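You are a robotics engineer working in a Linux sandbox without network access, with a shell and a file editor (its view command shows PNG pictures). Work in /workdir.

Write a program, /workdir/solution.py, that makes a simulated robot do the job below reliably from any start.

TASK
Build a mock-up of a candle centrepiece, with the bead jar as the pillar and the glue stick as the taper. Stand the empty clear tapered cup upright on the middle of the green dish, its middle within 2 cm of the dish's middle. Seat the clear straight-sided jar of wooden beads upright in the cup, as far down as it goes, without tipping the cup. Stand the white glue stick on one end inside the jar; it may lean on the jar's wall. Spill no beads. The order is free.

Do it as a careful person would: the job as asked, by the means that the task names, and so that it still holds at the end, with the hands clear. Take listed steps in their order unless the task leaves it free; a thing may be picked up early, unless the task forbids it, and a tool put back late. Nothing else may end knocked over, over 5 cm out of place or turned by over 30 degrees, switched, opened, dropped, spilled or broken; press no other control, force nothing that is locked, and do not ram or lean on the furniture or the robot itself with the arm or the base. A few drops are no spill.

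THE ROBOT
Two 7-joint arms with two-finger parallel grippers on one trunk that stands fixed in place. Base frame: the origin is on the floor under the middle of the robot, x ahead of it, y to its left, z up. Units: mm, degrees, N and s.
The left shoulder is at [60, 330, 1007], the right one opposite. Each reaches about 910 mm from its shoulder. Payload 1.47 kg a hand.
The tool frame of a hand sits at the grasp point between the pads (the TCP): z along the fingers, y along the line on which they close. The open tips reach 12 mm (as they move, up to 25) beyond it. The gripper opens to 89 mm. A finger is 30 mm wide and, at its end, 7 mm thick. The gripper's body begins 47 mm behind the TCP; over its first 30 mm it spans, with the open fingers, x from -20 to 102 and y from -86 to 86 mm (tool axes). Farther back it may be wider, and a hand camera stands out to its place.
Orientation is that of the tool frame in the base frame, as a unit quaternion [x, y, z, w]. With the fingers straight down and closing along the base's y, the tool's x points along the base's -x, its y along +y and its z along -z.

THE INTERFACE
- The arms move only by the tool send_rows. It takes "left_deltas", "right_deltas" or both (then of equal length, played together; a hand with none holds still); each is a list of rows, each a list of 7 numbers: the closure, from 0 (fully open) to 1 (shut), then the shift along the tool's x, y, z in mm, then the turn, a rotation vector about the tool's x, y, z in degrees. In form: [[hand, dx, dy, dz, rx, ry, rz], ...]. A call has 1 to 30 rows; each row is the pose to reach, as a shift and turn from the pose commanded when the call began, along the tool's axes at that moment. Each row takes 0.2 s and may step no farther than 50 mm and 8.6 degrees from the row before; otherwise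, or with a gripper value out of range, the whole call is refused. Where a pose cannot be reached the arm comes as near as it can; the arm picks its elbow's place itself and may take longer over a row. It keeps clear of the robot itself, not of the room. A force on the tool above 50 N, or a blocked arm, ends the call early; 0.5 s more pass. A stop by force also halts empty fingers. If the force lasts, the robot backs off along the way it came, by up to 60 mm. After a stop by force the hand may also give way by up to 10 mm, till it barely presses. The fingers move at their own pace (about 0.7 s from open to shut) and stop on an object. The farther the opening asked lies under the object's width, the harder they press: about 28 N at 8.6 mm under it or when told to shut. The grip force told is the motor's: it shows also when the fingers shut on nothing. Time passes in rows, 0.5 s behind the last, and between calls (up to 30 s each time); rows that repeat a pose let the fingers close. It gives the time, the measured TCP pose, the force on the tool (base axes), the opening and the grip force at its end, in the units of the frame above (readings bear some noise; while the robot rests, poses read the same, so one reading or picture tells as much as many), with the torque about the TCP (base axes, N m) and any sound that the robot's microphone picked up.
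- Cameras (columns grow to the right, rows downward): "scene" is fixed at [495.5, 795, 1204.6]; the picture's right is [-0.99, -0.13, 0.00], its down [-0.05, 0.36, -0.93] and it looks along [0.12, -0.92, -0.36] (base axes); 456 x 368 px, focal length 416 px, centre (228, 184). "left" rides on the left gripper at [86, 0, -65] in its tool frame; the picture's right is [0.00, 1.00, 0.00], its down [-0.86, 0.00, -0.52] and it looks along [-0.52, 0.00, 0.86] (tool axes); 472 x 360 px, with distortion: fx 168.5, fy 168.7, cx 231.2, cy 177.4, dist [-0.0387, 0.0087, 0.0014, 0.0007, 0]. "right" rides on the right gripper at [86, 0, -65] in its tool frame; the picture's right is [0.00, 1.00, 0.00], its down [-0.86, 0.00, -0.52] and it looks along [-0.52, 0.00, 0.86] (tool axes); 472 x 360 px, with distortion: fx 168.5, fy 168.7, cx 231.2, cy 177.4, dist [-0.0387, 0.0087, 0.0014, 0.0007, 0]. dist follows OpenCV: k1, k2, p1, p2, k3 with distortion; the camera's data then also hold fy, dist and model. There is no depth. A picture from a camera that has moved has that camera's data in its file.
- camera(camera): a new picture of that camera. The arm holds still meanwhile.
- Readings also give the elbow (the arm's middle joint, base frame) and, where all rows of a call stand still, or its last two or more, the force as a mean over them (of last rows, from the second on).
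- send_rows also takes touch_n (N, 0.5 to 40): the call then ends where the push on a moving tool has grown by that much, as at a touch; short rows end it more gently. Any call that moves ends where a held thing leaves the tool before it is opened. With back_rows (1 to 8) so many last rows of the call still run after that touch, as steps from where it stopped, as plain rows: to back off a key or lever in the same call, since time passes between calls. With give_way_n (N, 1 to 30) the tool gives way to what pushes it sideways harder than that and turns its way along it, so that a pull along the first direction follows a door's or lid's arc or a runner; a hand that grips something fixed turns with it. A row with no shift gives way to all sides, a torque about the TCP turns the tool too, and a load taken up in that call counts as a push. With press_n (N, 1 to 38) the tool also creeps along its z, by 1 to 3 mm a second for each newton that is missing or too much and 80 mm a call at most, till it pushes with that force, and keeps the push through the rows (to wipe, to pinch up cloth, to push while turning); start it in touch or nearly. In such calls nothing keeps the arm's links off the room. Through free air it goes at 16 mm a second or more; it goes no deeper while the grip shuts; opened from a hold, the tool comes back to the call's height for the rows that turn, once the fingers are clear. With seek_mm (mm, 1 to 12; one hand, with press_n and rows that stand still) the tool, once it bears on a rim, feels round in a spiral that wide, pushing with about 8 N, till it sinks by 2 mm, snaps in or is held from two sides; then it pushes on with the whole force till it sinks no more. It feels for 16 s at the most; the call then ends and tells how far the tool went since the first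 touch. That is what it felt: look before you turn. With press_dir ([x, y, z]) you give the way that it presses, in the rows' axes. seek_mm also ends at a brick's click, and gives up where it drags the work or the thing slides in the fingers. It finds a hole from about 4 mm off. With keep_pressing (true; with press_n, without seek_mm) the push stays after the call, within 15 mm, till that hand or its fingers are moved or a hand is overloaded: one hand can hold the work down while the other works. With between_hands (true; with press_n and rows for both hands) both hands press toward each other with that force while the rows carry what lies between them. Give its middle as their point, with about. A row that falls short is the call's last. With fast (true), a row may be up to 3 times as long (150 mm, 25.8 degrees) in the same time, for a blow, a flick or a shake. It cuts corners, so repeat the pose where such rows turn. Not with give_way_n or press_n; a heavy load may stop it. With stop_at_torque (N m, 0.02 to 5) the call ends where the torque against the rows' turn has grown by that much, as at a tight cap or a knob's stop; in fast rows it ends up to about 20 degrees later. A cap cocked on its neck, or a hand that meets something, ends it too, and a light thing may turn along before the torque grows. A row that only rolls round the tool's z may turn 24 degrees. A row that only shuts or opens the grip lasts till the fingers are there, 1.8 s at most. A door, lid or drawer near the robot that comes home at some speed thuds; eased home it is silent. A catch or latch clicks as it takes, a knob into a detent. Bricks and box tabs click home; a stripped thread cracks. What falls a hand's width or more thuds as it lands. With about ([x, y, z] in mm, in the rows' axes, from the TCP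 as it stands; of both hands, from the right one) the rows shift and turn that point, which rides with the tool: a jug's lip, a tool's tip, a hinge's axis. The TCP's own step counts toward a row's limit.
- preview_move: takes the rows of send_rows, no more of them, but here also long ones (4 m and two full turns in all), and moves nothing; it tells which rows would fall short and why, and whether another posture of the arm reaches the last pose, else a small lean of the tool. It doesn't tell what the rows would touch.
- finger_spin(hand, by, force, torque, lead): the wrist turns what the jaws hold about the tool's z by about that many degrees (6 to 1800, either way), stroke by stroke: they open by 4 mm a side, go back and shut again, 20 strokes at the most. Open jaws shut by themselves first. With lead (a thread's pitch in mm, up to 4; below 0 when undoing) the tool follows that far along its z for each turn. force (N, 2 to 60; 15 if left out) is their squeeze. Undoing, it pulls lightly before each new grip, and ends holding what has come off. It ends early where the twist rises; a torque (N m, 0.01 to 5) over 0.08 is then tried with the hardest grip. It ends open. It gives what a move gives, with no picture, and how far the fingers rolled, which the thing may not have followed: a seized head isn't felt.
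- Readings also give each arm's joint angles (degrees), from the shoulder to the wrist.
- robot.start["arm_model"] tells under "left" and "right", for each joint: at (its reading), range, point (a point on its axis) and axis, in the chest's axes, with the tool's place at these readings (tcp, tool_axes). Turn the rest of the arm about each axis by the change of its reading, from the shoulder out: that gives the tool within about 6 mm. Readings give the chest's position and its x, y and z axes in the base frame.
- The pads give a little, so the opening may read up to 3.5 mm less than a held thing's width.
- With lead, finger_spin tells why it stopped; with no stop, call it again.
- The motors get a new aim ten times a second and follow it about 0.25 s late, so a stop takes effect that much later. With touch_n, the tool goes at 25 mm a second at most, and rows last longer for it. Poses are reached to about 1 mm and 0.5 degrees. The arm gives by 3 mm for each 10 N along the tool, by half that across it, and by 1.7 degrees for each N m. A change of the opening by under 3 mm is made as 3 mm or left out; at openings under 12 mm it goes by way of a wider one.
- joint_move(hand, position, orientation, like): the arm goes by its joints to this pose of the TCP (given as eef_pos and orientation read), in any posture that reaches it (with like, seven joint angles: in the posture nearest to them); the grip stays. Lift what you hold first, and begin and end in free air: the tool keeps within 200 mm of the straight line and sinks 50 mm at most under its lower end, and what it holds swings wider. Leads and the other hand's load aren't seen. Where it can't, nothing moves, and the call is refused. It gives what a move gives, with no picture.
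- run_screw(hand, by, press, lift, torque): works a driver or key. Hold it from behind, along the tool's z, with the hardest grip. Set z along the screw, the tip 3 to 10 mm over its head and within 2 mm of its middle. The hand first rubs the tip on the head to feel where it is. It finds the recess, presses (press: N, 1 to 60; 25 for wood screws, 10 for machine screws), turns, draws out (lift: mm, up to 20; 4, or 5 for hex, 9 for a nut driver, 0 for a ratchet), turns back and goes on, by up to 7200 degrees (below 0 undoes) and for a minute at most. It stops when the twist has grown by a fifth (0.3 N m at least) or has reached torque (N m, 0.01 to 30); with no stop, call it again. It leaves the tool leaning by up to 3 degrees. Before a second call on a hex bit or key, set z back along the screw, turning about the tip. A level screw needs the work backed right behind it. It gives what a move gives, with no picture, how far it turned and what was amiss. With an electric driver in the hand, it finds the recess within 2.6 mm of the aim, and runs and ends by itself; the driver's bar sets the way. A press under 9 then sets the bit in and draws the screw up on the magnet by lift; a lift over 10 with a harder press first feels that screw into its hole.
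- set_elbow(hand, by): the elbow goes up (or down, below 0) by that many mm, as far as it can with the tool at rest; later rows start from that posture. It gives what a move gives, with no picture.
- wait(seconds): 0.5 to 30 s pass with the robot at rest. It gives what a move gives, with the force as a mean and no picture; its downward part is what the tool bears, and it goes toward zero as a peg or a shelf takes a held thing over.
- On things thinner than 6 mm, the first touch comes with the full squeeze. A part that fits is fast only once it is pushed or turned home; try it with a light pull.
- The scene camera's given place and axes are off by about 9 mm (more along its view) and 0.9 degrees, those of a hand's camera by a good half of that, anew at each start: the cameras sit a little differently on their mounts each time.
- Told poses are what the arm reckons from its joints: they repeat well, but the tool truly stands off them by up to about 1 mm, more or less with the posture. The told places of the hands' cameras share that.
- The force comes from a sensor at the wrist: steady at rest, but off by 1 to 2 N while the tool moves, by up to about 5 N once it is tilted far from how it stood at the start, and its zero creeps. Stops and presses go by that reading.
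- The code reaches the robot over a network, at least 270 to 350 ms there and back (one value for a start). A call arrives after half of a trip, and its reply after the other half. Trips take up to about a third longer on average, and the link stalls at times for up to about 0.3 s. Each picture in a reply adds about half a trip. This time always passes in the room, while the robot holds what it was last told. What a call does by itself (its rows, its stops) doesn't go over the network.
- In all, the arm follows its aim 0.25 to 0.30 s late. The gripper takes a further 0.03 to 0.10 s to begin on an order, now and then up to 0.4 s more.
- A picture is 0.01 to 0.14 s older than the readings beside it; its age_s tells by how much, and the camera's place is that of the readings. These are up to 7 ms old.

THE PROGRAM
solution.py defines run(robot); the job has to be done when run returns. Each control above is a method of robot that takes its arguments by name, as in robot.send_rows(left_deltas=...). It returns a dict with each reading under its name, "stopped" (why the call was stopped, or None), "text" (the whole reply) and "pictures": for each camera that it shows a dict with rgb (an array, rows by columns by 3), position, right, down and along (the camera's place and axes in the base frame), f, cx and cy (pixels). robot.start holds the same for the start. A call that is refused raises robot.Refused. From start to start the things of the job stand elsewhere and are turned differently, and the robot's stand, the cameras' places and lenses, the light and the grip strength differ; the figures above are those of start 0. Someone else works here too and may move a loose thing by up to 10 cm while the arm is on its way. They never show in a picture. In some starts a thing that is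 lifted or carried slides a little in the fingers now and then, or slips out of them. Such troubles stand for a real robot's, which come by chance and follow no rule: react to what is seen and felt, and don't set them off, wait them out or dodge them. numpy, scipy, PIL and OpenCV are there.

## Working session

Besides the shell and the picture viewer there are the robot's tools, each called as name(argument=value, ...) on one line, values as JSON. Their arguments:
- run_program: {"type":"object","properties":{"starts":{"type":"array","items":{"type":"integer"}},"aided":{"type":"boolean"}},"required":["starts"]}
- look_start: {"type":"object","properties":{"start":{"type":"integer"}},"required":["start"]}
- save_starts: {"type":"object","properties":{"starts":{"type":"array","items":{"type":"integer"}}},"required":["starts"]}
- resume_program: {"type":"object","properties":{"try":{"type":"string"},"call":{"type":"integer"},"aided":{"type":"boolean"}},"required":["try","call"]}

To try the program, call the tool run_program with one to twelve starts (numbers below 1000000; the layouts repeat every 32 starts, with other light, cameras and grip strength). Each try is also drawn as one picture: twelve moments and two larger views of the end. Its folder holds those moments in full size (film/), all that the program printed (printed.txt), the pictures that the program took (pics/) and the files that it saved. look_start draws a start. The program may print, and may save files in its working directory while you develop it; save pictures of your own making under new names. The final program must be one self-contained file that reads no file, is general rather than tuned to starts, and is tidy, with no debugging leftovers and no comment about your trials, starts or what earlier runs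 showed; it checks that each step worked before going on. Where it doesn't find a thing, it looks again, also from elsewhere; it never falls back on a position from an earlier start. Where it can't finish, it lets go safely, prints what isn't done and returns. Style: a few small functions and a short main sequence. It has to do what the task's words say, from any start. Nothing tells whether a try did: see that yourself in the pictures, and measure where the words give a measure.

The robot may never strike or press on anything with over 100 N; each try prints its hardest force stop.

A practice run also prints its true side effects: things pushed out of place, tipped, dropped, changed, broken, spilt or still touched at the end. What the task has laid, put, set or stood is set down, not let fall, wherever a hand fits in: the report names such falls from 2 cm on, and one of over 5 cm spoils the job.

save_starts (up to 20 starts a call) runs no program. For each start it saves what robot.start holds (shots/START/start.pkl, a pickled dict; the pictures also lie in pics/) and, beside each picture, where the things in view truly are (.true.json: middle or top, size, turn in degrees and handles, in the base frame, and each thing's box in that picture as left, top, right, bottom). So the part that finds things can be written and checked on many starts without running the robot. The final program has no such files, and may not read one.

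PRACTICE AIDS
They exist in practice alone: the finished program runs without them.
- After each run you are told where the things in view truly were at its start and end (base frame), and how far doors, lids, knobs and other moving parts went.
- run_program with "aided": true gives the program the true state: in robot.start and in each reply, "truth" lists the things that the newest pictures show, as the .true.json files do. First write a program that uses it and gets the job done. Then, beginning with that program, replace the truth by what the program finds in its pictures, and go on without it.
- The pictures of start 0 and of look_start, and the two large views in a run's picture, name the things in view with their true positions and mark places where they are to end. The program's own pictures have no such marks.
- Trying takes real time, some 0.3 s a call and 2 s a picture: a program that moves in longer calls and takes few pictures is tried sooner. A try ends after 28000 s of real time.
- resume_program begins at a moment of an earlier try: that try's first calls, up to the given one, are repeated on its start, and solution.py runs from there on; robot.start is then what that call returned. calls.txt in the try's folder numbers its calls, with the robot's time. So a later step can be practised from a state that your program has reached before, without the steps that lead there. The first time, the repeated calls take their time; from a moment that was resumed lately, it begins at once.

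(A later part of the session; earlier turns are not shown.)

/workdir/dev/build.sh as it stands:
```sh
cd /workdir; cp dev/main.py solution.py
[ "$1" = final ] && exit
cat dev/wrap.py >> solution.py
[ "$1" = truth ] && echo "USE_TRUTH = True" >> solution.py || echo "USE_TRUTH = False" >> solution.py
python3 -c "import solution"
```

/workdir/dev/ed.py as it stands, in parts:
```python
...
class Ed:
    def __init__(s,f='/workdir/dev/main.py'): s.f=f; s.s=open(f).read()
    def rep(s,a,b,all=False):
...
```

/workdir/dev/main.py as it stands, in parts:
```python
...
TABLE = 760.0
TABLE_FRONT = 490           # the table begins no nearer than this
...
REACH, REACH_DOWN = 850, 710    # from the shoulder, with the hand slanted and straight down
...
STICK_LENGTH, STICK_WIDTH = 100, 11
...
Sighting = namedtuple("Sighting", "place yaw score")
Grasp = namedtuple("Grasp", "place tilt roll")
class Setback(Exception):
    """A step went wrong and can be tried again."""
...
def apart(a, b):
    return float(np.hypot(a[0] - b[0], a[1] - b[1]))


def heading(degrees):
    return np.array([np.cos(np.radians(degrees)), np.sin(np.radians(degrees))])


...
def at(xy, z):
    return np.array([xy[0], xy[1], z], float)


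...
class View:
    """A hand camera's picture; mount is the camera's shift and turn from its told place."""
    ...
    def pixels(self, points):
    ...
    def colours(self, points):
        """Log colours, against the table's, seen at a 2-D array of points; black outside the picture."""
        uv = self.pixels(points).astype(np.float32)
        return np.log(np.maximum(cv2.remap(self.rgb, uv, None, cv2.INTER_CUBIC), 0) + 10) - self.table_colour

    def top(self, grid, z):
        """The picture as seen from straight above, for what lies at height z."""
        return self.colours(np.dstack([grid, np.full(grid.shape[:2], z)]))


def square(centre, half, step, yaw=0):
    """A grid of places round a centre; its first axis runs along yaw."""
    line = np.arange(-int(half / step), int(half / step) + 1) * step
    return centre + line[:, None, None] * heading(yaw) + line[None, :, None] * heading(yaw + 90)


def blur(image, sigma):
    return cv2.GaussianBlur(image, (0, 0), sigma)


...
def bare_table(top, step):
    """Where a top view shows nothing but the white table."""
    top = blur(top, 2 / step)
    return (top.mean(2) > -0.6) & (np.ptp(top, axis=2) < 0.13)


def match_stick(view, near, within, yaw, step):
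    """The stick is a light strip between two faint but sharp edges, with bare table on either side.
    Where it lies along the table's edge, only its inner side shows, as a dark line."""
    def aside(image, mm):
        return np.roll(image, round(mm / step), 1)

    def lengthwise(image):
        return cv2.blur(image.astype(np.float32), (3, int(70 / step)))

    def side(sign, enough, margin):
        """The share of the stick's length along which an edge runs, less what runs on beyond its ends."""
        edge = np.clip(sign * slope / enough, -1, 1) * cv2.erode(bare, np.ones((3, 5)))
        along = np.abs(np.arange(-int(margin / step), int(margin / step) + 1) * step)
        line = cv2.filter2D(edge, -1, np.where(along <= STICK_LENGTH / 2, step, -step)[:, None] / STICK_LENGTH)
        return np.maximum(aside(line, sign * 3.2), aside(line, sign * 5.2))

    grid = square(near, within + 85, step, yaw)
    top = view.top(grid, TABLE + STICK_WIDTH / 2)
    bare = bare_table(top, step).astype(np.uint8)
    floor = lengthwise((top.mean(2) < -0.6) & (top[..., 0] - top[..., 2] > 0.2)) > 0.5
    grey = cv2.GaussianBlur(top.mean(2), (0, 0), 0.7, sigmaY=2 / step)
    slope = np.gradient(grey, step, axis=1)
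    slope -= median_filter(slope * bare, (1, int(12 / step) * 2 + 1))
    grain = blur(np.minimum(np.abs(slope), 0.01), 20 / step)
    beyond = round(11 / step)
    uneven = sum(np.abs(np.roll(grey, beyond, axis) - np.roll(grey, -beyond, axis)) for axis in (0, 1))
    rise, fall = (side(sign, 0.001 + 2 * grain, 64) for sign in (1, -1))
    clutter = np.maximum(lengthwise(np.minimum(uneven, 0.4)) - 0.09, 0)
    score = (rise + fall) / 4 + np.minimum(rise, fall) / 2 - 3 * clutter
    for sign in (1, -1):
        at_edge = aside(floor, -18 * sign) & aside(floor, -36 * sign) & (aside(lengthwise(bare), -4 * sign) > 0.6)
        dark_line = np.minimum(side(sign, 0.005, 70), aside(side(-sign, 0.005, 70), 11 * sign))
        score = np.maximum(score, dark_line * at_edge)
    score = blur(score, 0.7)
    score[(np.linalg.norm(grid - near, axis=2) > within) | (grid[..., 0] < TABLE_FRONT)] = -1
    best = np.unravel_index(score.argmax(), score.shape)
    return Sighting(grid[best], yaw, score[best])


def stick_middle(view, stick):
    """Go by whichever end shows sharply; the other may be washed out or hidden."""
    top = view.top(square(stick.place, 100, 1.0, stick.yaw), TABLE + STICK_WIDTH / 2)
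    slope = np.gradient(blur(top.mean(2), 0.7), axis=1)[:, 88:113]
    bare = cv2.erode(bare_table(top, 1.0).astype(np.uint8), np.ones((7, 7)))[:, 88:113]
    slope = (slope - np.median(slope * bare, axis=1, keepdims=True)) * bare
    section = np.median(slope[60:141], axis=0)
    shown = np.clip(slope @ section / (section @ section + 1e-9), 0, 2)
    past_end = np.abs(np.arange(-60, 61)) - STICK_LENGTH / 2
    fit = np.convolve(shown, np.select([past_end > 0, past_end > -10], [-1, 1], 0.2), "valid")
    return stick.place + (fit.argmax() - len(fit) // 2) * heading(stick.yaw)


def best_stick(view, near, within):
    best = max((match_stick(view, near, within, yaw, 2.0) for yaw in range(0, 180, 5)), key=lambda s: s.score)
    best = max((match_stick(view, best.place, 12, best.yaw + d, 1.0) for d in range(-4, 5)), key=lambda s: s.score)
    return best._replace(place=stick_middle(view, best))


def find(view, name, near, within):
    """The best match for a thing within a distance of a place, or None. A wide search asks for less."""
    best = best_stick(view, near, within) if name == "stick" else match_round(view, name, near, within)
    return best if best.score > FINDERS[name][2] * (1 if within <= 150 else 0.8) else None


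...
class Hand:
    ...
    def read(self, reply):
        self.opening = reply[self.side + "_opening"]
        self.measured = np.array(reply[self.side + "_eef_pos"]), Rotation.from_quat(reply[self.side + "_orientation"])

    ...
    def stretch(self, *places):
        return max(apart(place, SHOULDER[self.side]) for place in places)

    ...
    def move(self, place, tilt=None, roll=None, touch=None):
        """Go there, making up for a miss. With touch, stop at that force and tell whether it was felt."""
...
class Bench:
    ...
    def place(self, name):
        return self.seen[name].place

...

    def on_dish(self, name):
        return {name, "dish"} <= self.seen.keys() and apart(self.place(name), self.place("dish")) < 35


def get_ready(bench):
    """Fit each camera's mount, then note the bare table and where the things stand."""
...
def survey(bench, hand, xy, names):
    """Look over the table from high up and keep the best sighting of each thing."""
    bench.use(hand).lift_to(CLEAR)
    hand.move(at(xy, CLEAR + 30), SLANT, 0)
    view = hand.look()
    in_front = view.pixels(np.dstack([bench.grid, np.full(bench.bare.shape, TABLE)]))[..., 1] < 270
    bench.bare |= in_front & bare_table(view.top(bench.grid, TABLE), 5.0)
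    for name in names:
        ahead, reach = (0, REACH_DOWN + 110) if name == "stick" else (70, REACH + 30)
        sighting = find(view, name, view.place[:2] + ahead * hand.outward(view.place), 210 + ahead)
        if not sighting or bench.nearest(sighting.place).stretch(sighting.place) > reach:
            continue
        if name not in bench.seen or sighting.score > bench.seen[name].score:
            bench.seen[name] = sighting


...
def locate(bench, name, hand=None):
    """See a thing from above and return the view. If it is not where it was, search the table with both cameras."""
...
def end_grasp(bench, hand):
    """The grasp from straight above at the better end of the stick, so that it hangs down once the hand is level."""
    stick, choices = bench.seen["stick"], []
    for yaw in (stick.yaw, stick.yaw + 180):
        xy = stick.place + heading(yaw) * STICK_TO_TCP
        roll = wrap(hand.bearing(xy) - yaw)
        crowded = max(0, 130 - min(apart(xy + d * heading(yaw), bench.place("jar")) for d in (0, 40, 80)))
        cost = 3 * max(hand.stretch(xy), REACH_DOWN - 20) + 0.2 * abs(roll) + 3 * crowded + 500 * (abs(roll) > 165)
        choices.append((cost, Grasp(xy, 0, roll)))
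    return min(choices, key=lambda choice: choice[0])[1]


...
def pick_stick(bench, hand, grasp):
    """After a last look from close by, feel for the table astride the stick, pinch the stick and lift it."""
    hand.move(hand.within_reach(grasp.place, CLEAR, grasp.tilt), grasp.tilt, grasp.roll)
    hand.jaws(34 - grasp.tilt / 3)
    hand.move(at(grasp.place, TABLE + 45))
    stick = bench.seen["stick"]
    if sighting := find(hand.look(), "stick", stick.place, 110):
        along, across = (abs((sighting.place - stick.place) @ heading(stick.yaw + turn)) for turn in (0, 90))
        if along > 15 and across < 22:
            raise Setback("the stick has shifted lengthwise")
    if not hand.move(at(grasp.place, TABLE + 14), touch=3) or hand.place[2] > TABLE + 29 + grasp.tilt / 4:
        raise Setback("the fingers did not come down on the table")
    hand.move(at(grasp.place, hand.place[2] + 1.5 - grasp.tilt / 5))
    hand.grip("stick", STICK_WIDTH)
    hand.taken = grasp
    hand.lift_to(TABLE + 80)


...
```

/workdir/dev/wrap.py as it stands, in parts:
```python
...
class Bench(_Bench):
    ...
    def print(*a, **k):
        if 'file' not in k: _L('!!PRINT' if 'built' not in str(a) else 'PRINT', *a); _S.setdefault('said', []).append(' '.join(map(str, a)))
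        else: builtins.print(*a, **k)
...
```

```bash
cd /workdir && python3 - <<'EOF'
p='dev/main.py'
s=open(p).read()
a=s[s.index('def match_stick('):s.index('def stick_middle(')]
b='''def match_stick(view, near, within, yaw, step):
    """The stick is a light strip between two faint but sharp edges, with bare table on either side.
    Up to half of it may jut out over the floor. Along the table's edge only its inner side shows, as a dark line."""
    def aside(image, mm):
        return np.roll(image, round(mm / step), 1)

    def lengthwise(image):
        return cv2.blur(image.astype(np.float32), (3, int(70 / step)))

    def share(line, margin):
        """The share of the stick's length along which a line runs, less what runs on beyond its ends."""
        along = np.abs(np.arange(-int(margin / step), int(margin / step) + 1) * step)
        weight = np.where(along <= STICK_LENGTH / 2, step, -step) / STICK_LENGTH
        return cv2.filter2D(line.astype(np.float32), -1, weight[:, None])

    def side(sign, enough, margin):
        line = share(np.clip(sign * slope / enough, -1, 1) * cv2.erode(bare, np.ones((3, 5))), margin)
        return np.maximum(aside(line, sign * 3.2), aside(line, sign * 5.2))

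    grid = square(near, within + 85, step, yaw)
    top = view.top(grid, TABLE + STICK_WIDTH / 2)
    bare = bare_table(top, step).astype(np.uint8)
    floor = (top.mean(2) < -0.6) & (top[..., 0] - top[..., 2] > 0.2)
    grey = cv2.GaussianBlur(top.mean(2), (0, 0), 0.7, sigmaY=2 / step)
    slope = np.gradient(grey, step, axis=1)
    slope -= median_filter(slope * bare, (1, int(12 / step) * 2 + 1))
    grain = blur(np.minimum(np.abs(slope), 0.01), 20 / step)
    beyond = round(11 / step)
    uneven = sum(np.abs(np.roll(grey, beyond, axis) - np.roll(grey, -beyond, axis)) for axis in (0, 1))
    rise, fall = (side(sign, 0.001 + 2 * grain, 64) for sign in (1, -1))
    clutter = np.maximum(lengthwise(np.minimum(uneven, 0.4)) - 0.09, 0)
    jutting = np.clip(share((grey > -0.4) & aside(floor, 11) & aside(floor, -11), 64), 0, 0.45)
    score = (rise + fall) / 4 + np.minimum(rise, fall) / 2 + jutting - 3 * clutter
    floor = lengthwise(floor) > 0.5
    for sign in (1, -1):
        at_edge = aside(floor, -18 * sign) & aside(floor, -36 * sign) & (aside(lengthwise(bare), -4 * sign) > 0.6)
        dark_line = np.minimum(side(sign, 0.005, 70), aside(side(-sign, 0.005, 70), 11 * sign))
        score = np.maximum(score, dark_line * at_edge)
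    score = blur(score, 0.7)
    score[(np.linalg.norm(grid - near, axis=2) > within) | (grid[..., 0] < TABLE_FRONT)] = -1
    best = np.unravel_index(score.argmax(), score.shape)
    return Sighting(grid[best], yaw, score[best])


'''
s=s.replace(a,b)
open(p,'w').write(s)
EOF
cat > dev/jut.py <<'EOF'
import sys,json,numpy as np,cv2
sys.path.insert(0,'/workdir/dev')
import main as M
def load(n):
    d=json.load(open(f'/workdir/runs/031_start306/pics/{n}.json'))
    d['rgb']=cv2.imread(f'/workdir/runs/031_start306/pics/{n}.png')[...,::-1].copy()
    for k in('position','right','down','along'): d[k]=np.array(d[k])
    return M.View(d,np.zeros(6))
for n in sys.argv[1:]:
    v=load(n); near=np.array([660.,160.])
    b=max((M.match_stick(v,near,140,y,2.0) for y in range(0,180,5)),key=lambda s:s.score)
    s=M.best_stick(v,near,140)
    print(n,'coarse',b.place.round(),b.yaw,round(float(b.score),2),'fine',s.place.round(),s.yaw,round(float(s.score),2))
EOF
python3 dev/jut.py 312_left 315_left 320_left 324_right 331_right 336_right 344_left 349_left 354_left 359_left 362_left 370_right 376_right 542_left 568_left
```

```text
312_left coarse [728. 152.] 75 0.4 fine [738. 188.] 74 0.4
315_left coarse [628. 171.] 165 0.69 fine [625. 172.] 166 0.89
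320_left coarse [624. 172.] 165 0.71 fine [622. 171.] 167 0.92
324_right coarse [662. 172.] 0 0.24 fine [666. 173.] 0 0.38
331_right coarse [561.  78.] 125 0.36 fine [567.  68.] 123 0.74
336_right coarse [592. 127.] 125 0.35 fine [569. 156.] 128 0.68
344_left coarse [627. 169.] 165 0.72 fine [626. 169.] 165 1.01
349_left coarse [624. 172.] 165 0.77 fine [624. 172.] 165 1.02
354_left coarse [628. 173.] 165 0.52 fine [627. 172.] 165 0.71
359_left coarse [632. 172.] 165 0.5 fine [630. 170.] 164 0.68
362_left coarse [628. 171.] 165 0.67 fine [628. 171.] 164 0.86
370_right coarse [632. 175.] 170 0.4 fine [668. 163.] 166 0.85
376_right coarse [635. 175.] 165 0.39 fine [638. 173.] 167 0.82
542_left coarse [628. 171.] 165 0.55 fine [628. 171.] 168 0.74
568_left coarse [626. 174.] 170 0.4 fine [610. 177.] 167 0.69
```

```bash
cd /workdir && cat > /tmp/t.py <<'EOF'
import sys; sys.argv=sys.argv[:1]; sys.path.insert(0,'/workdir/dev')
from jut import *
ims=[]
for n,p in (('331_right',(567,68)),('336_right',(569,156)),('370_right',(668,163)),('354_left',(627,172))):
    v=load(n); im=v.picture['rgb'].copy(); uv=v.pixels(np.array([p[0],p[1],765.]))
    cv2.circle(im,tuple(int(x) for x in uv),12,(255,0,0),1); ims.append(cv2.resize(im[120:360,90:400],None,fx=2,fy=2,interpolation=cv2.INTER_CUBIC))
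cv2.imwrite('/tmp/m.png',np.vstack([np.hstack(ims[:2]),np.hstack(ims[2:])])[...,::-1])
EOF
python3 /tmp/t.py
```

```text
(no output)
```

View /tmp/m.png

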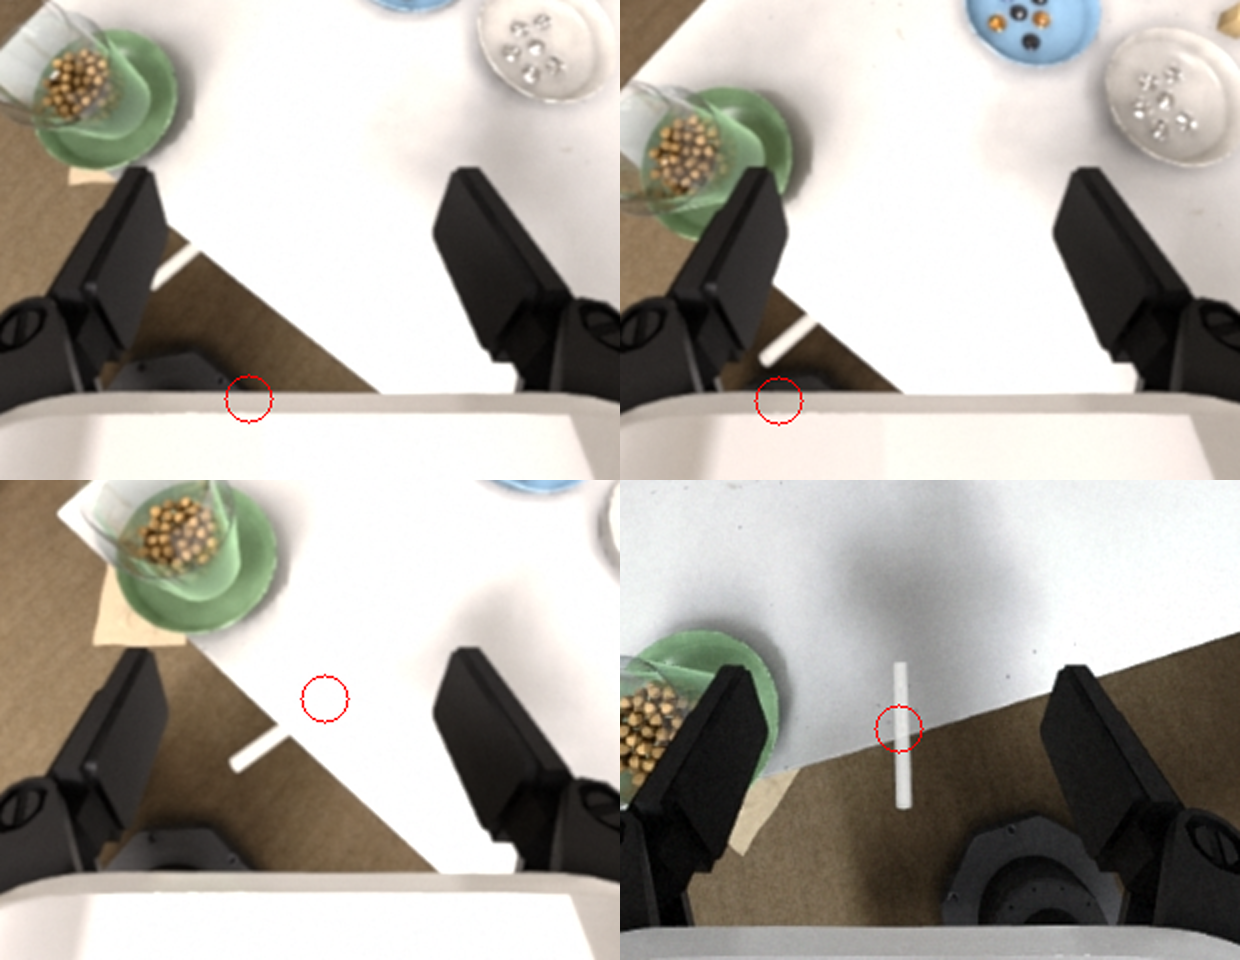

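```bash
cd /workdir && python3 - <<'EOF'
p='dev/main.py'
s=open(p).read()
def rep(a,b):
    global s
    assert s.count(a)==1,a
    s=s.replace(a,b)
rep('''def match_stick(view, near, within, yaw, step):
''','''def bare_floor(top):
    return (top.mean(2) < -0.6) & (top[..., 0] - top[..., 2] > 0.2)


def over_floor(top, step):
    """Where a light strip runs along the first axis with the floor on either side."""
    floor, beside = bare_floor(top), round(11 / step)
    return (top.mean(2) > -0.4) & np.roll(floor, beside, 1) & np.roll(floor, -beside, 1)


def match_stick(view, near, within, yaw, step):
''')
rep('''    floor = (top.mean(2) < -0.6) & (top[..., 0] - top[..., 2] > 0.2)
    grey =''','''    floor = lengthwise(bare_floor(top)) > 0.5
    grey =''')
rep('''    jutting = np.clip(share((grey > -0.4) & aside(floor, 11) & aside(floor, -11), 64), 0, 0.45)
''','''    on_table = lengthwise(aside(bare, 11) & aside(bare, -11)) > 0.25
    jutting = np.clip(share(over_floor(top, step), 64), 0, 0.45) * on_table
''')
rep('''    floor = lengthwise(floor) > 0.5
''','')
rep('''    score[(np.linalg.norm(grid - near, axis=2) > within) | (grid[..., 0] < TABLE_FRONT)] = -1
''','''    score[(np.linalg.norm(grid - near, axis=2) > within) | (grid[..., 0] < TABLE_FRONT) | ~view.shows(grid)] = -1
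''')
rep('''    shown = np.clip(slope @ section / (section @ section + 1e-9), 0, 2)
''','''    shown = np.clip(slope @ section / (section @ section + 1e-9), 0, 2) + 4 * over_floor(top, 1.0)[:, 100]
''')
rep('''        return self.colours(np.dstack([grid, np.full(grid.shape[:2], z)]))
''','''        return self.colours(np.dstack([grid, np.full(grid.shape[:2], z)]))

    def shows(self, grid):
        """Which places at the table's height lie ahead of the gripper's body in the picture."""
        return self.pixels(np.dstack([grid, np.full(grid.shape[:2], TABLE)]))[..., 1] < 290
''')
rep('''    in_front = view.pixels(np.dstack([bench.grid, np.full(bench.bare.shape, TABLE)]))[..., 1] < 270
    bench.bare |= in_front & bare_table(view.top(bench.grid, TABLE), 5.0)
''','''    bench.bare |= view.shows(bench.grid) & bare_table(view.top(bench.grid, TABLE), 5.0)
''')
open(p,'w').write(s)
EOF
python3 dev/jut.py 312_left 315_left 320_left 324_right 331_right 336_right 344_left 349_left 354_left 359_left 362_left 370_right 376_right 542_left 568_left; cat dev/evf.py
```

```text
312_left coarse [728. 152.] 75 0.4 fine [738. 188.] 74 0.4
315_left coarse [628. 171.] 165 0.67 fine [622. 173.] 166 0.88
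320_left coarse [710. 162.] 5 0.36 fine [710. 163.] 5 0.39
324_right coarse [662. 172.] 0 0.24 fine [666. 173.] 0 0.38
331_right coarse [651. 173.] 175 0.3 fine [653. 173.] 172 0.46
336_right coarse [648. 176.] 0 0.33 fine [647. 175.] -4 0.47
344_left coarse [625. 169.] 165 0.71 fine [623. 170.] 165 1.0
349_left coarse [624. 172.] 165 0.75 fine [620. 173.] 165 1.01
354_left coarse [626. 173.] 165 0.51 fine [623. 173.] 165 0.7
359_left coarse [632. 172.] 165 0.49 fine [626. 171.] 165 0.68
362_left coarse [628. 171.] 165 0.67 fine [624. 172.] 164 0.86
370_right coarse [696. 219.] 50 0.14 fine [660. 188.] 46 0.14
376_right coarse [635. 175.] 165 0.4 fine [634. 174.] 167 0.83
542_left coarse [628. 171.] 165 0.54 fine [625. 171.] 168 0.74
568_left coarse [626. 174.] 170 0.4 fine [625. 173.] 167 0.69
"""evf.py name glob... : score at truth / best false score per picture kind"""
import sys,glob,re,collections,numpy as np
sys.path.insert(0,'dev'); import main as M; from zoom import load
from multiprocessing import Pool
name=sys.argv[1]
def one(f):
    v,T,r=load(f); kind=re.sub(r'^\d+_._','',f.split('/')[-1][:-4]); held=r['holding']
    th='jar' if name=='nest' else name
    if kind=='get_ready' or held==th or 'stick' in kind and name!='stick' and name!='dish': return
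    tcp=r['arm'][0]; out=[]
    def run(c,within,foot,present,tag):
        if name=='stick':
            s=M.best_stick(v,c+(20,-15),within); e=s.place-c
            return (tag,f,s.score if present and np.hypot(*e)<12 else np.nan,e,s.score if not present or np.hypot(*e)>=12 else 0)
        step=1. if within<=150 else 2.
        g=M.square(c,within+70,step); sc=M.FINDERS['jar in cup' if name=='nest' else name][0](v,g,step,foot); d=np.linalg.norm(g-c,axis=2)
        tol=6 if step==1 else 16
        i=np.unravel_index(np.where(d<=tol,sc,-9).argmax(),sc.shape)
        far=(d<=within)&(d>(14 if name=='cup' and step==1 else 45)) if present else d<=within
        e=g[i]-c; o=M.heading(np.degrees(np.arctan2(*(r['arm'][0][:2]-M.SHOULDER['left' if '_l_' in f else 'right'])[::-1])))
        return (tag,f,sc[i] if present else np.nan,np.array([e@o,np.cross(np.r_[o,0],np.r_[e,0])[2]]),np.where(far,sc,-9).max())
    t=T.get(th); c=t and np.array(t['centre'][:2]); foot=t and t['foot_top_z'][0]
    dish=T.get('dish') and np.array(T['dish']['centre'][:2])
    d=t and M.apart(c,tcp)
    if 'survey' in kind:
        if t and name!='nest' and M.apart(c,v.place)<260 and foot<763 and v.pixels(M.at(c,800))[1]<230: out.append(run(c,250,M.TABLE,True,'survey'))
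    elif name=='dish':
        if t and d<170 and not 'pick' in kind: out.append(run(c,130,M.TABLE,True,kind+' d%d'%(round(d/50)*50)+(' jar' if 'jar' in T and M.apart(T['jar']['centre'],c)<30 else '')))
    elif name=='stick':
        if t and kind.endswith('locate') and d<100 and foot<770 and not held: out.append(run(c,130,0,True,kind))
        elif kind.endswith('locate') and (not t or d>230): out.append(run(v.place[:2],130,0,False,'absent'))
    elif 'inspect' in kind or 'jar_into' in kind:
        if dish is None: return
        dd=M.apart(dish,tcp); there=bool(t) and M.apart(c,dish)<25; nested='jar' in T and M.apart(T['jar']['centre'],dish)<25 and not held
        if name=='cup' and 80<dd<170 and not nested: out.append(run(c if there else dish,25,M.IN_DISH,there,kind+(' absent' if not there else '')))
        if name=='nest' and dd<70 and not held: out.append(run(c if there else dish,25,M.IN_CUP,there,kind+(' absent' if not there else '')))
    elif name!='nest' and not held:
        if t and d<75: out.append(run(c,110,M.TABLE if foot<762 else M.IN_DISH,True,kind+' d%d'%(round(d/45)*45)))
        elif not t or d>110: out.append(run(tcp[:2],20 if 'pick' in kind else 60,M.TABLE,False,'absent '+kind))
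    return out
if __name__=='__main__':
    fs=sorted(f for p in sys.argv[2:] for f in glob.glob(p+'/*.pkl')); R=collections.defaultdict(list)
    for o in Pool().map(one,fs):
        for x in o or []: R[x[0]].append(x[1:])
    sh=lambda f:f[6:8]+'s'+f.split('start')[1][:6].split('_')[0]
    for k,x in sorted(R.items()):
        s=np.array([a[1] for a in x]); fa=np.array([a[3] for a in x]); ok=~np.isnan(s); e=np.array([a[2] for a in x])[ok]
        line='%-36s n%3d'%(k[-36:],len(x))
        if ok.any(): line+=' true min %.2f (%s) p10 %.2f med %.2f err %s sd %s max %.1f'%(np.nanmin(s),sh(x[np.nanargmin(s)][0]),np.nanpercentile(s,10),np.nanmedian(s),e.mean(0).round(1),e.std(0).round(1),np.hypot(*e.T).max())
        print(line,'| false max %.2f (%s)'%(fa.max(),sh(x[fa.argmax()][0])), 'BEATEN %d'%(fa>s).sum() if (fa>s).any() else '')
```

```bash
cd /workdir && cat > dev/reg.py <<'EOF'
import sys,glob,pickle,numpy as np,random,importlib
sys.path.insert(0,'dev'); import main as N, main_031 as O
from multiprocessing import Pool
def one(f):
    r=pickle.load(open(f,'rb')); p=list(r['pictures'].values())[0]
    t=[t for t in r['truth'] if t['name']=='glue stick']; tcp=r['arm'][0]
    c=np.array(t[0]['centre'][:2],float) if t and t[0]['centre'][2]<770 else None
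    wide='survey' in f; near=p['position'][:2] if wide else (c+(20,-15) if c is not None and N.apart(c,tcp)<110 else tcp[:2])
    out=[]
    for M in (O,N):
        s=M.find(M.View(p,r['mount']),'stick',near,210 if wide else 110 if 'pick' in f else 140)
        there=c is not None and N.apart(c,near)<(210 if wide else 140)
        out.append('miss' if not s and there else 'none' if not s else 'ok' if c is not None and N.apart(s.place,c)<8 else 'near' if c is not None and N.apart(s.place,c)<55 else 'false')
    return ('survey' if wide else 'pick' if 'pick' in f else 'follow'),tuple(out),f
if __name__=='__main__':
    rows=[]
    for f in glob.glob('runs/0[23]*/0[14]_*get_ready*.pkl'):
        g=list(pickle.load(open(f,'rb'))['pictures'].values())[0]['rgb'].astype(float).mean(2)[:,215:250].mean(1)
        rows.append(270+np.diff(g[270:350]).argmax())
    print('body rows',np.percentile(rows,[0,5,25,50,75,100]))
    random.seed(1); fs=[]
    for pat,n in (('*survey*',130),('*locate.follow*',150),('*pick_stick*',50)):
        x=sorted(glob.glob('runs/02[2-9]*/'+pat)+glob.glob('runs/030*/'+pat)); fs+=random.sample(x,min(n,len(x)))
    import collections; C=collections.defaultdict(list)
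    for k,o,f in Pool(2).map(one,fs): C[k,o].append(f)
    for k in sorted(C): print(k,len(C[k]),[f[5:30] for f in C[k][:3]] if k[1][0]!=k[1][1] else '')
EOF
time timeout 570 python3 dev/reg.py
```

```text
body rows [272.   284.   303.25 321.   336.75 348.  ]
('follow', ('miss', 'miss')) 12 
('follow', ('none', 'false')) 1 ['023_start62/69_l_locate.f']
('follow', ('none', 'none')) 94 
('follow', ('ok', 'ok')) 43 
('pick', ('miss', 'miss')) 7 
('pick', ('ok', 'ok')) 43 
('survey', ('false', 'false')) 10 
('survey', ('false', 'none')) 1 ['030_start42/127_r_bring_s']
('survey', ('miss', 'miss')) 56 
('survey', ('none', 'none')) 45 
('survey', ('ok', 'ok')) 18 
real	8m39.261s
user	15m58.178s
sys	0m41.449s
```

```bash
cd /workdir && sed -i 's/\[\.\.\., 1\] < 290/[..., 1] < 270/' dev/main.py && cat > /tmp/t.py <<'EOF'
import sys,glob,pickle,numpy as np,cv2
sys.path.insert(0,'dev'); import main as N, main_031 as O
f=glob.glob('runs/023_start62/69_l*')[0]
r=pickle.load(open(f,'rb')); p=list(r['pictures'].values())[0]
print([(t['centre'],t['tilt']) for t in r['truth'] if t['name']=='glue stick'], r['arm'][0])
im=p['rgb'].copy()
for M,c in((O,(0,0,255)),(N,(255,0,0))):
    v=M.View(p,r['mount']); s=M.best_stick(v,r['arm'][0][:2],140); print(s)
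    a,b=[v.pixels(M.at(s.place+k*M.heading(s.yaw),765)).astype(int) for k in(-50,50)]
    for q in(a,b): cv2.circle(im,tuple(map(int,q)),4,c,1)
cv2.imwrite('/tmp/m.png',cv2.resize(im,None,fx=1.6,fy=1.6,interpolation=cv2.INTER_CUBIC)[...,::-1])
EOF
python3 /tmp/t.py; python3 dev/jut.py 315_left 354_left 359_left 362_left 376_right
```

```text
[([695.0, 259.0, 859.0], 159)] [634.  270.  959.8]
Sighting(place=array([769.69700242, 232.10114072]), yaw=155, score=np.float32(0.44294375))
Sighting(place=array([727.79705328, 250.02987727]), yaw=158, score=np.float32(0.6362357))
315_left coarse [628. 171.] 165 0.67 fine [622. 173.] 166 0.88
354_left coarse [626. 173.] 165 0.51 fine [623. 173.] 165 0.7
359_left coarse [632. 172.] 165 0.49 fine [626. 171.] 165 0.68
362_left coarse [628. 171.] 165 0.67 fine [624. 172.] 164 0.86
376_right coarse [635. 175.] 165 0.4 fine [634. 174.] 167 0.83
```

View /tmp/m.png

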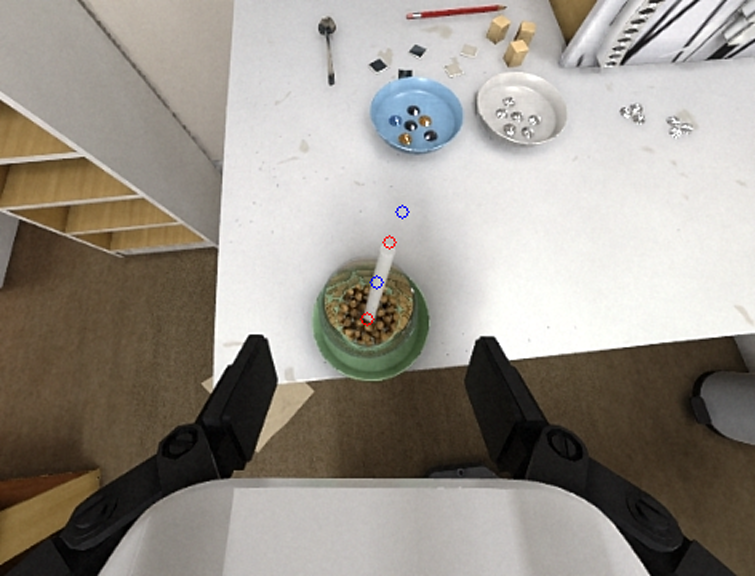

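```bash
cd /workdir && python3 - <<'EOF'
p='dev/main.py'
s=open(p).read()
def rep(a,b):
    global s
    assert s.count(a)==1,a
    s=s.replace(a,b)
rep('''    def on_dish(self, name):
''','''    def front_edge(self):
        return self.grid[(self.bare.sum(1) > 60).argmax(), 0, 0]

    def on_dish(self, name):
''')
rep('''        cost = 3 * max(hand.stretch(xy), REACH_DOWN - 20) + 0.2 * abs(roll) + 3 * crowded + 500 * (abs(roll) > 165)
        choices.append((cost, Grasp(xy, 0, roll)))
''','''        jutting = max(0, bench.front_edge() - xy[0])
        awkward = 3 * max(hand.stretch(xy), REACH_DOWN - 20) + 0.2 * abs(roll) + 500 * (abs(roll) > 165)
        choices.append((awkward + 3 * crowded + 15 * jutting, Grasp(xy, 0, roll)))
''')
rep('''    hand.move(at(grasp.place, TABLE + 45))
''','''    if hand.move(at(grasp.place, TABLE + 45), touch=4):
        raise Setback("the hand met something on the way to the stick")
''')
open(p,'w').write(s)
EOF
cat > /tmp/t.py <<'EOF'
import sys,glob,pickle,numpy as np,collections
sys.path.insert(0,'dev'); import main as M
C=collections.Counter()
for d in sorted(glob.glob('runs/02[0-9]_*')+glob.glob('runs/030_*')):
    fs=glob.glob(d+'/*get_ready.survey.pkl')
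    if not fs: continue
    grid=M.square(np.array([700.,0]),500,5.); bare=np.zeros(grid.shape[:2],bool)
    for f in fs:
        r=pickle.load(open(f,'rb')); v=M.View(list(r['pictures'].values())[0],r['mount'])
        bare|=v.shows(grid)&M.bare_table(v.top(grid,M.TABLE),5.)
    n=int(d.split('start')[1])%32
    import json
    x=[t for t in json.load(open(glob.glob(f'shots/{n}/pics/*right.true.json')[0]))] if 0 else None
    sx=None
    for f in sorted(glob.glob(d+'/*.pkl'))[:12]:
        for t in pickle.load(open(f,'rb'))['truth']:
            if t['name']=='glue stick' and sx is None: sx=t['centre'][0]
    C[sx,grid[(bare.sum(1)>60).argmax(),0,0]]+=1
for k in sorted(C,key=str): print(k,C[k])
EOF
python3 /tmp/t.py; awk 'length>120{print FILENAME": "FNR": "length}' dev/main.py
```

```text
(580.0, np.float64(520.0)) 15
(580.0, np.float64(525.0)) 2
(630.0, np.float64(570.0)) 21
(630.0, np.float64(575.0)) 2
(680.0, np.float64(620.0)) 21
```

```bash
cd /workdir; bash dev/build.sh dev
```

```text
(no output)
```

resume_program(try="031_start306", call=264, aided=true)

```text
start 306: the program ran to its end; ended at 511 s after 63 calls; force stops 0; side effects: none; picture: runs/032_start306/film.png
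truly, at the start (base frame, mm): rinsing cup middle [771.0, 63.0, 805.0], turned -17.0 degrees; green dish middle [674.0, 314.0, 773.0], turned -173.0 degrees; bead jar middle [811.0, -108.0, 803.0], turned -24.0 degrees; glue stick middle [680.0, -200.0, 765.0], turned 0.0 degrees
truly, at the end (base frame, mm): rinsing cup middle [673.0, 318.0, 809.0], turned 2.0 degrees; green dish middle [674.0, 314.0, 773.0], turned -173.0 degrees; bead jar middle [674.0, 317.0, 842.0], turned -17.0 degrees; glue stick middle [662.0, 308.0, 856.0], turned -117.0 degrees
The centrepiece is built.
```

```bash
cd /workdir && tail -42 runs/032_start306/log.txt | grep -v " pic " | sed -e 's/ q \[[^]]*\]//' -e 's#/bring_stick##' | cut -c1-190
```

```text
 455.6     find dish w140: ([673.8, 313.7], 0, 0.76) err [-0.2 -0.3]
 455.6     find jar in cup w30: ([673.3, 314.4], 0, 0.72) err [-0.7 -0.6]
 459.8 #34 l move/look_over/follow [648.6 167.5 929.1] o 88.7 F [-0.9, -0.2, -0.2]  
 459.8     find stick w140: ([624.1, 174.1], 164, 0.77) err [-0.9  1.1]
 465.6 #38 l move/pick_stick [668.1 161.4 959. ] o 88.7 F [0.0, -0.4, 0.2]  
 467.1 #39 l jaws/pick_stick [668.1 161.3 959.1] o 33.7 F [-0.2, -0.2, 0.3]  
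 474.1 #40 l move/pick_stick [667.7 162.1 804. ] o 33.7 F [-0.3, -0.4, 0.6]  
 474.1     find stick w110: None !!MISSED
 479.3 #45 l move/pick_stick [667.9 162.  784.6] o 33.7 F [-0.5, -0.1, 1.0] stopped in row 2 (left hand): the force on the tool changed by as much 
 480.4 #46 l move/pick_stick [668.1 161.3 785.3] o 33.7 F [0.0, -0.4, 0.3]  
 481.9 #47 l jaws/grip/pick_stick [668.2 161.2 785.5] o 10.9 F [-0.1, -0.3, 0.4]  
 483.5 #48 l move/lift_to/pick_stick [668.  160.8 840.2] o 10.9 F [-0.6, -0.4, 0.4]  rel [-42.9  -0.3  33. ] tilt 107
 486.4 #49 l move/lift_to/stand_stick [ 667.6  160.3 1013.9] o 10.5 F [-0.3, -0.4, -0.2]  rel [-42.4   0.2  34.8] tilt 110
 490.6 #50 l move/stand_stick [ 663.  315. 1013.] o 10.5 F [-1.0, -1.1, -1.1]  rel [-42.2  -0.2  35.8] tilt 174 !!SLID stick [0.7 0.1 2.7]
 490.6     droop 22.0 true 21.1 len 41.0 
 492.4 #52 l move/stand_stick [ 654.7  314.9 1014.1] o 10.5 F [-1.1, -1.2, -1.1]  rel [-42.3  -0.4  36.9] tilt 180
 498.1 #53 l move/stand_stick [655.8 314.7 906.4] o 10.5 F [-0.8, -1.1, 0.2] stopped in row 7 (left hand): the force on the tool changed by as much rel [-42.1   0.4  35.6] tilt 179
 499.6 #54 l jaws/stand_stick [655.7 314.6 906.1] o 44.9 F [-0.8, -0.9, -1.1]  
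 501.2 #55 l move/lift_to/stand_stick [ 654.9  314.8 1013.3] o 44.9 F [-0.7, -1.0, -1.5]  
 502.8 #56 l jaws/stand_stick [ 654.9  314.6 1013.8] o 88.7 F [-1.0, -1.2, -1.3]  
 504.8 #57 l move/look_over/follow [627.9 315.  960.5] o 88.7 F [-1.0, -0.8, -0.9]  
 504.8     find dish w140: ([674.2, 314.3], 0, 0.76) err [0.2 0.3]
 504.8     find jar in cup w30: ([673.7, 315.6], 0, 0.69) err [-0.3 -1.4]
 504.8     in jar True 
 504.8 PRINT The centrepiece is built.
 509.6 #62 l move/park/withdraw [ 467.3  414.8 1059.7] o 88.7 F [-0.8, -0.7, -0.3]  
 510.6 #63 l park/withdraw [ 470.4  417.2 1060.4] o 88.7 F [-0.7, -0.8, -0.5]  
 510.6 END {'cup': ([673.0, 318.0, 809.0], 0, [764.0, 854.0]), 'dish': ([674.0, 314.0, 773.0], 0, [760.0, 785.0]), 'jar': ([674.0, 317.0, 842.0], 3, [797.0, 886.0]), 'stick': ([662.0, 308.0,
```

```bash
cd /workdir && cp dev/main.py dev/main_033.py && bash dev/build.sh final && python3 -c "import solution; print('ok')" && cmp solution.py dev/main.py
```

```text
ok
```

run_program(starts=[312,313,314,315,316,317,318,319,320,321,322,323], aided=false)

```text
start 312: the program ran to its end; ended at 354 s after 234 calls; force stops 0; side effects: none; picture: runs/033_start312/film.png
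truly, at the start (base frame, mm): rinsing cup middle [837.0, -118.0, 805.0], turned 116.0 degrees; green dish middle [750.0, 70.0, 773.0], turned -106.0 degrees; bead jar middle [800.0, -319.0, 803.0], turned 157.0 degrees; glue stick middle [680.0, -150.0, 765.0], turned 0.0 degrees
truly, at the end (base frame, mm): rinsing cup middle [896.0, -75.0, 805.0], turned 113.0 degrees; green dish middle [750.0, 70.0, 773.0], turned -106.0 degrees; bead jar middle [800.0, -319.0, 803.0], turned 157.0 degrees; glue stick middle [680.0, -150.0, 765.0], turned 0.0 degrees
Trying again: the cup has moved out of reach.
Stopping: too many tries. Not in place: cup, jar, stick.

start 313: the program ran to its end; ended at 362 s after 151 calls; force stops 0; side effects: none; picture: runs/033_start313/film.png
truly, at the start (base frame, mm): rinsing cup middle [679.0, -13.0, 805.0], turned 79.0 degrees; green dish middle [706.0, 261.0, 773.0], turned 14.0 degrees; bead jar middle [772.0, -330.0, 803.0], turned -19.0 degrees; glue stick middle [630.0, -200.0, 765.0], turned 0.0 degrees
truly, at the end (base frame, mm): rinsing cup middle [708.0, 260.0, 809.0], turned 97.0 degrees; green dish middle [706.0, 261.0, 773.0], turned 14.0 degrees; bead jar middle [708.0, 259.0, 843.0], turned 22.0 degrees; glue stick middle [712.0, 243.0, 859.0], turned 8.0 degrees
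The centrepiece is built.

start 314: the program ran to its end; ended at 227 s after 97 calls; force stops 0; side effects: none; picture: runs/033_start314/film.png
truly, at the start (base frame, mm): rinsing cup middle [722.0, -56.0, 805.0], turned 116.0 degrees; green dish middle [689.0, 198.0, 773.0], turned -27.0 degrees; bead jar middle [601.0, 52.0, 803.0], turned 166.0 degrees; glue stick middle [630.0, -150.0, 765.0], turned 0.0 degrees
truly, at the end (base frame, mm): rinsing cup middle [689.0, 195.0, 809.0], turned 134.0 degrees; green dish middle [689.0, 198.0, 773.0], turned -27.0 degrees; bead jar middle [689.0, 195.0, 843.0], turned 157.0 degrees; glue stick middle [681.0, 183.0, 859.0], turned 31.0 degrees
The centrepiece is built.

start 315: the program ran to its end; ended at 347 s after 141 calls; force stops 0; side effects: none; picture: runs/033_start315/film.png
truly, at the start (base frame, mm): rinsing cup middle [626.0, 21.0, 805.0], turned 55.0 degrees; green dish middle [626.0, 317.0, 773.0], turned -80.0 degrees; bead jar middle [623.0, -364.0, 803.0], turned -90.0 degrees; glue stick middle [580.0, -200.0, 765.0], turned 0.0 degrees
truly, at the end (base frame, mm): rinsing cup middle [622.0, 318.0, 809.0], turned 77.0 degrees; green dish middle [626.0, 317.0, 773.0], turned -80.0 degrees; bead jar middle [622.0, 318.0, 843.0], turned -26.0 degrees; glue stick middle [607.0, 311.0, 859.0], turned -5.0 degrees
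Trying again: the stick slipped out of the fingers.
The centrepiece is built.

start 316: the program ran to its end; ended at 231 s after 106 calls; force stops 0; side effects: none; picture: runs/033_start316/film.png
truly, at the start (base frame, mm): rinsing cup middle [770.0, -112.0, 805.0], turned 46.0 degrees; green dish middle [702.0, 133.0, 773.0], turned 47.0 degrees; bead jar middle [669.0, -374.0, 803.0], turned -178.0 degrees; glue stick middle [680.0, -250.0, 765.0], turned 0.0 degrees
truly, at the end (base frame, mm): rinsing cup middle [705.0, 138.0, 809.0], turned 63.0 degrees; green dish middle [702.0, 133.0, 773.0], turned 47.0 degrees; bead jar middle [706.0, 138.0, 843.0], turned -144.0 degrees; glue stick middle [713.0, 146.0, 859.0], turned 122.0 degrees
Trying again: the stick slipped out of the fingers.
The centrepiece is built.

start 317: the program ran to its end; ended at 335 s after 154 calls; force stops 0; side effects: none; picture: runs/033_start317/film.png
truly, at the start (base frame, mm): rinsing cup middle [764.0, -159.0, 805.0], turned 81.0 degrees; green dish middle [748.0, 317.0, 773.0], turned 46.0 degrees; bead jar middle [685.0, -13.0, 803.0], turned -79.0 degrees; glue stick middle [680.0, -200.0, 765.0], turned 0.0 degrees
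truly, at the end (base frame, mm): rinsing cup middle [750.0, 317.0, 809.0], turned 119.0 degrees; green dish middle [748.0, 317.0, 773.0], turned 46.0 degrees; bead jar middle [750.0, 317.0, 843.0], turned -64.0 degrees; glue stick middle [734.0, 313.0, 858.0], turned 20.0 degrees
The centrepiece is built.

start 318: the program ran to its end; ended at 311 s after 130 calls; force stops 0; side effects: none; picture: runs/033_start318/film.png
truly, at the start (base frame, mm): rinsing cup middle [785.0, 21.0, 805.0], turned -177.0 degrees; green dish middle [680.0, 265.0, 773.0], turned 79.0 degrees; bead jar middle [868.0, -117.0, 803.0], turned 141.0 degrees; glue stick middle [680.0, -200.0, 765.0], turned 0.0 degrees
truly, at the end (base frame, mm): rinsing cup middle [682.0, 264.0, 809.0], turned -158.0 degrees; green dish middle [680.0, 265.0, 773.0], turned 79.0 degrees; bead jar middle [682.0, 264.0, 843.0], turned 149.0 degrees; glue stick middle [669.0, 253.0, 859.0], turned 46.0 degrees
Trying again: the cup is no longer there.
The centrepiece is built.

start 319: the program ran to its end; ended at 354 s after 147 calls; force stops 0; side effects: none; picture: runs/033_start319/film.png
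truly, at the start (base frame, mm): rinsing cup middle [742.0, 198.0, 805.0], turned 66.0 degrees; green dish middle [712.0, 330.0, 773.0], turned 3.0 degrees; bead jar middle [751.0, -344.0, 803.0], turned -168.0 degrees; glue stick middle [630.0, -200.0, 765.0], turned 0.0 degrees
truly, at the end (base frame, mm): rinsing cup middle [716.0, 330.0, 809.0], turned 82.0 degrees; green dish middle [712.0, 330.0, 773.0], turned 3.0 degrees; bead jar middle [713.0, 331.0, 842.0], turned -124.0 degrees; glue stick middle [694.0, 338.0, 857.0], turned 38.0 degrees
truly, parts that move: glue gun switch slides from 0 (shut) to 10 (open) mm: 0 at the start, 0 to 0 on the way, 0 at the end
The centrepiece is built.

start 320: the program ran to its end; ended at 292 s after 132 calls; force stops 0; side effects: none; picture: runs/033_start320/film.png
truly, at the start (base frame, mm): rinsing cup middle [755.0, -150.0, 805.0], turned 82.0 degrees; green dish middle [683.0, 239.0, 773.0], turned -112.0 degrees; bead jar middle [737.0, -289.0, 803.0], turned 48.0 degrees; glue stick middle [630.0, -200.0, 765.0], turned 0.0 degrees
truly, at the end (base frame, mm): rinsing cup middle [682.0, 241.0, 809.0], turned 109.0 degrees; green dish middle [683.0, 239.0, 773.0], turned -112.0 degrees; bead jar middle [682.0, 241.0, 843.0], turned 88.0 degrees; glue stick middle [681.0, 225.0, 859.0], turned -129.0 degrees
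Trying again: the fingers did not shut on the stick.
The centrepiece is built.

start 321: the program ran to its end; ended at 363 s after 161 calls; force stops 0; side effects: none; picture: runs/033_start321/film.png
truly, at the start (base frame, mm): rinsing cup middle [683.0, -75.0, 805.0], turned -84.0 degrees; green dish middle [776.0, 236.0, 773.0], turned 24.0 degrees; bead jar middle [870.0, -329.0, 803.0], turned -4.0 degrees; glue stick middle [680.0, -200.0, 765.0], turned 0.0 degrees
truly, at the end (base frame, mm): rinsing cup middle [776.0, 237.0, 809.0], turned -59.0 degrees; green dish middle [776.0, 236.0, 773.0], turned 24.0 degrees; bead jar middle [776.0, 237.0, 842.0], turned 38.0 degrees; glue stick middle [762.0, 247.0, 859.0], turned 7.0 degrees
Trying again: the jar slipped out of the fingers.
The centrepiece is built.

start 322: the program ran to its end; ended at 228 s after 94 calls; force stops 0; side effects: none; picture: runs/033_start322/film.png
truly, at the start (base frame, mm): rinsing cup middle [655.0, 2.0, 805.0], turned 141.0 degrees; green dish middle [686.0, 205.0, 773.0], turned -90.0 degrees; bead jar middle [721.0, -144.0, 803.0], turned 126.0 degrees; glue stick middle [630.0, -200.0, 765.0], turned 0.0 degrees
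truly, at the end (base frame, mm): rinsing cup middle [688.0, 203.0, 809.0], turned 158.0 degrees; green dish middle [686.0, 205.0, 773.0], turned -90.0 degrees; bead jar middle [688.0, 203.0, 843.0], turned 125.0 degrees; glue stick middle [691.0, 220.0, 860.0], turned 27.0 degrees
The centrepiece is built.

start 323: the program ran to its end; ended at 219 s after 91 calls; force stops 0; side effects: none; picture: runs/033_start323/film.png
truly, at the start (base frame, mm): rinsing cup middle [725.0, -25.0, 805.0], turned -177.0 degrees; green dish middle [590.0, 267.0, 773.0], turned -76.0 degrees; bead jar middle [578.0, 19.0, 803.0], turned 33.0 degrees; glue stick middle [580.0, -200.0, 765.0], turned 0.0 degrees
truly, at the end (base frame, mm): rinsing cup middle [590.0, 269.0, 809.0], turned -156.0 degrees; green dish middle [590.0, 267.0, 773.0], turned -76.0 degrees; bead jar middle [590.0, 269.0, 843.0], turned 33.0 degrees; glue stick middle [605.0, 277.0, 859.0], turned 3.0 degrees
The centrepiece is built.
```

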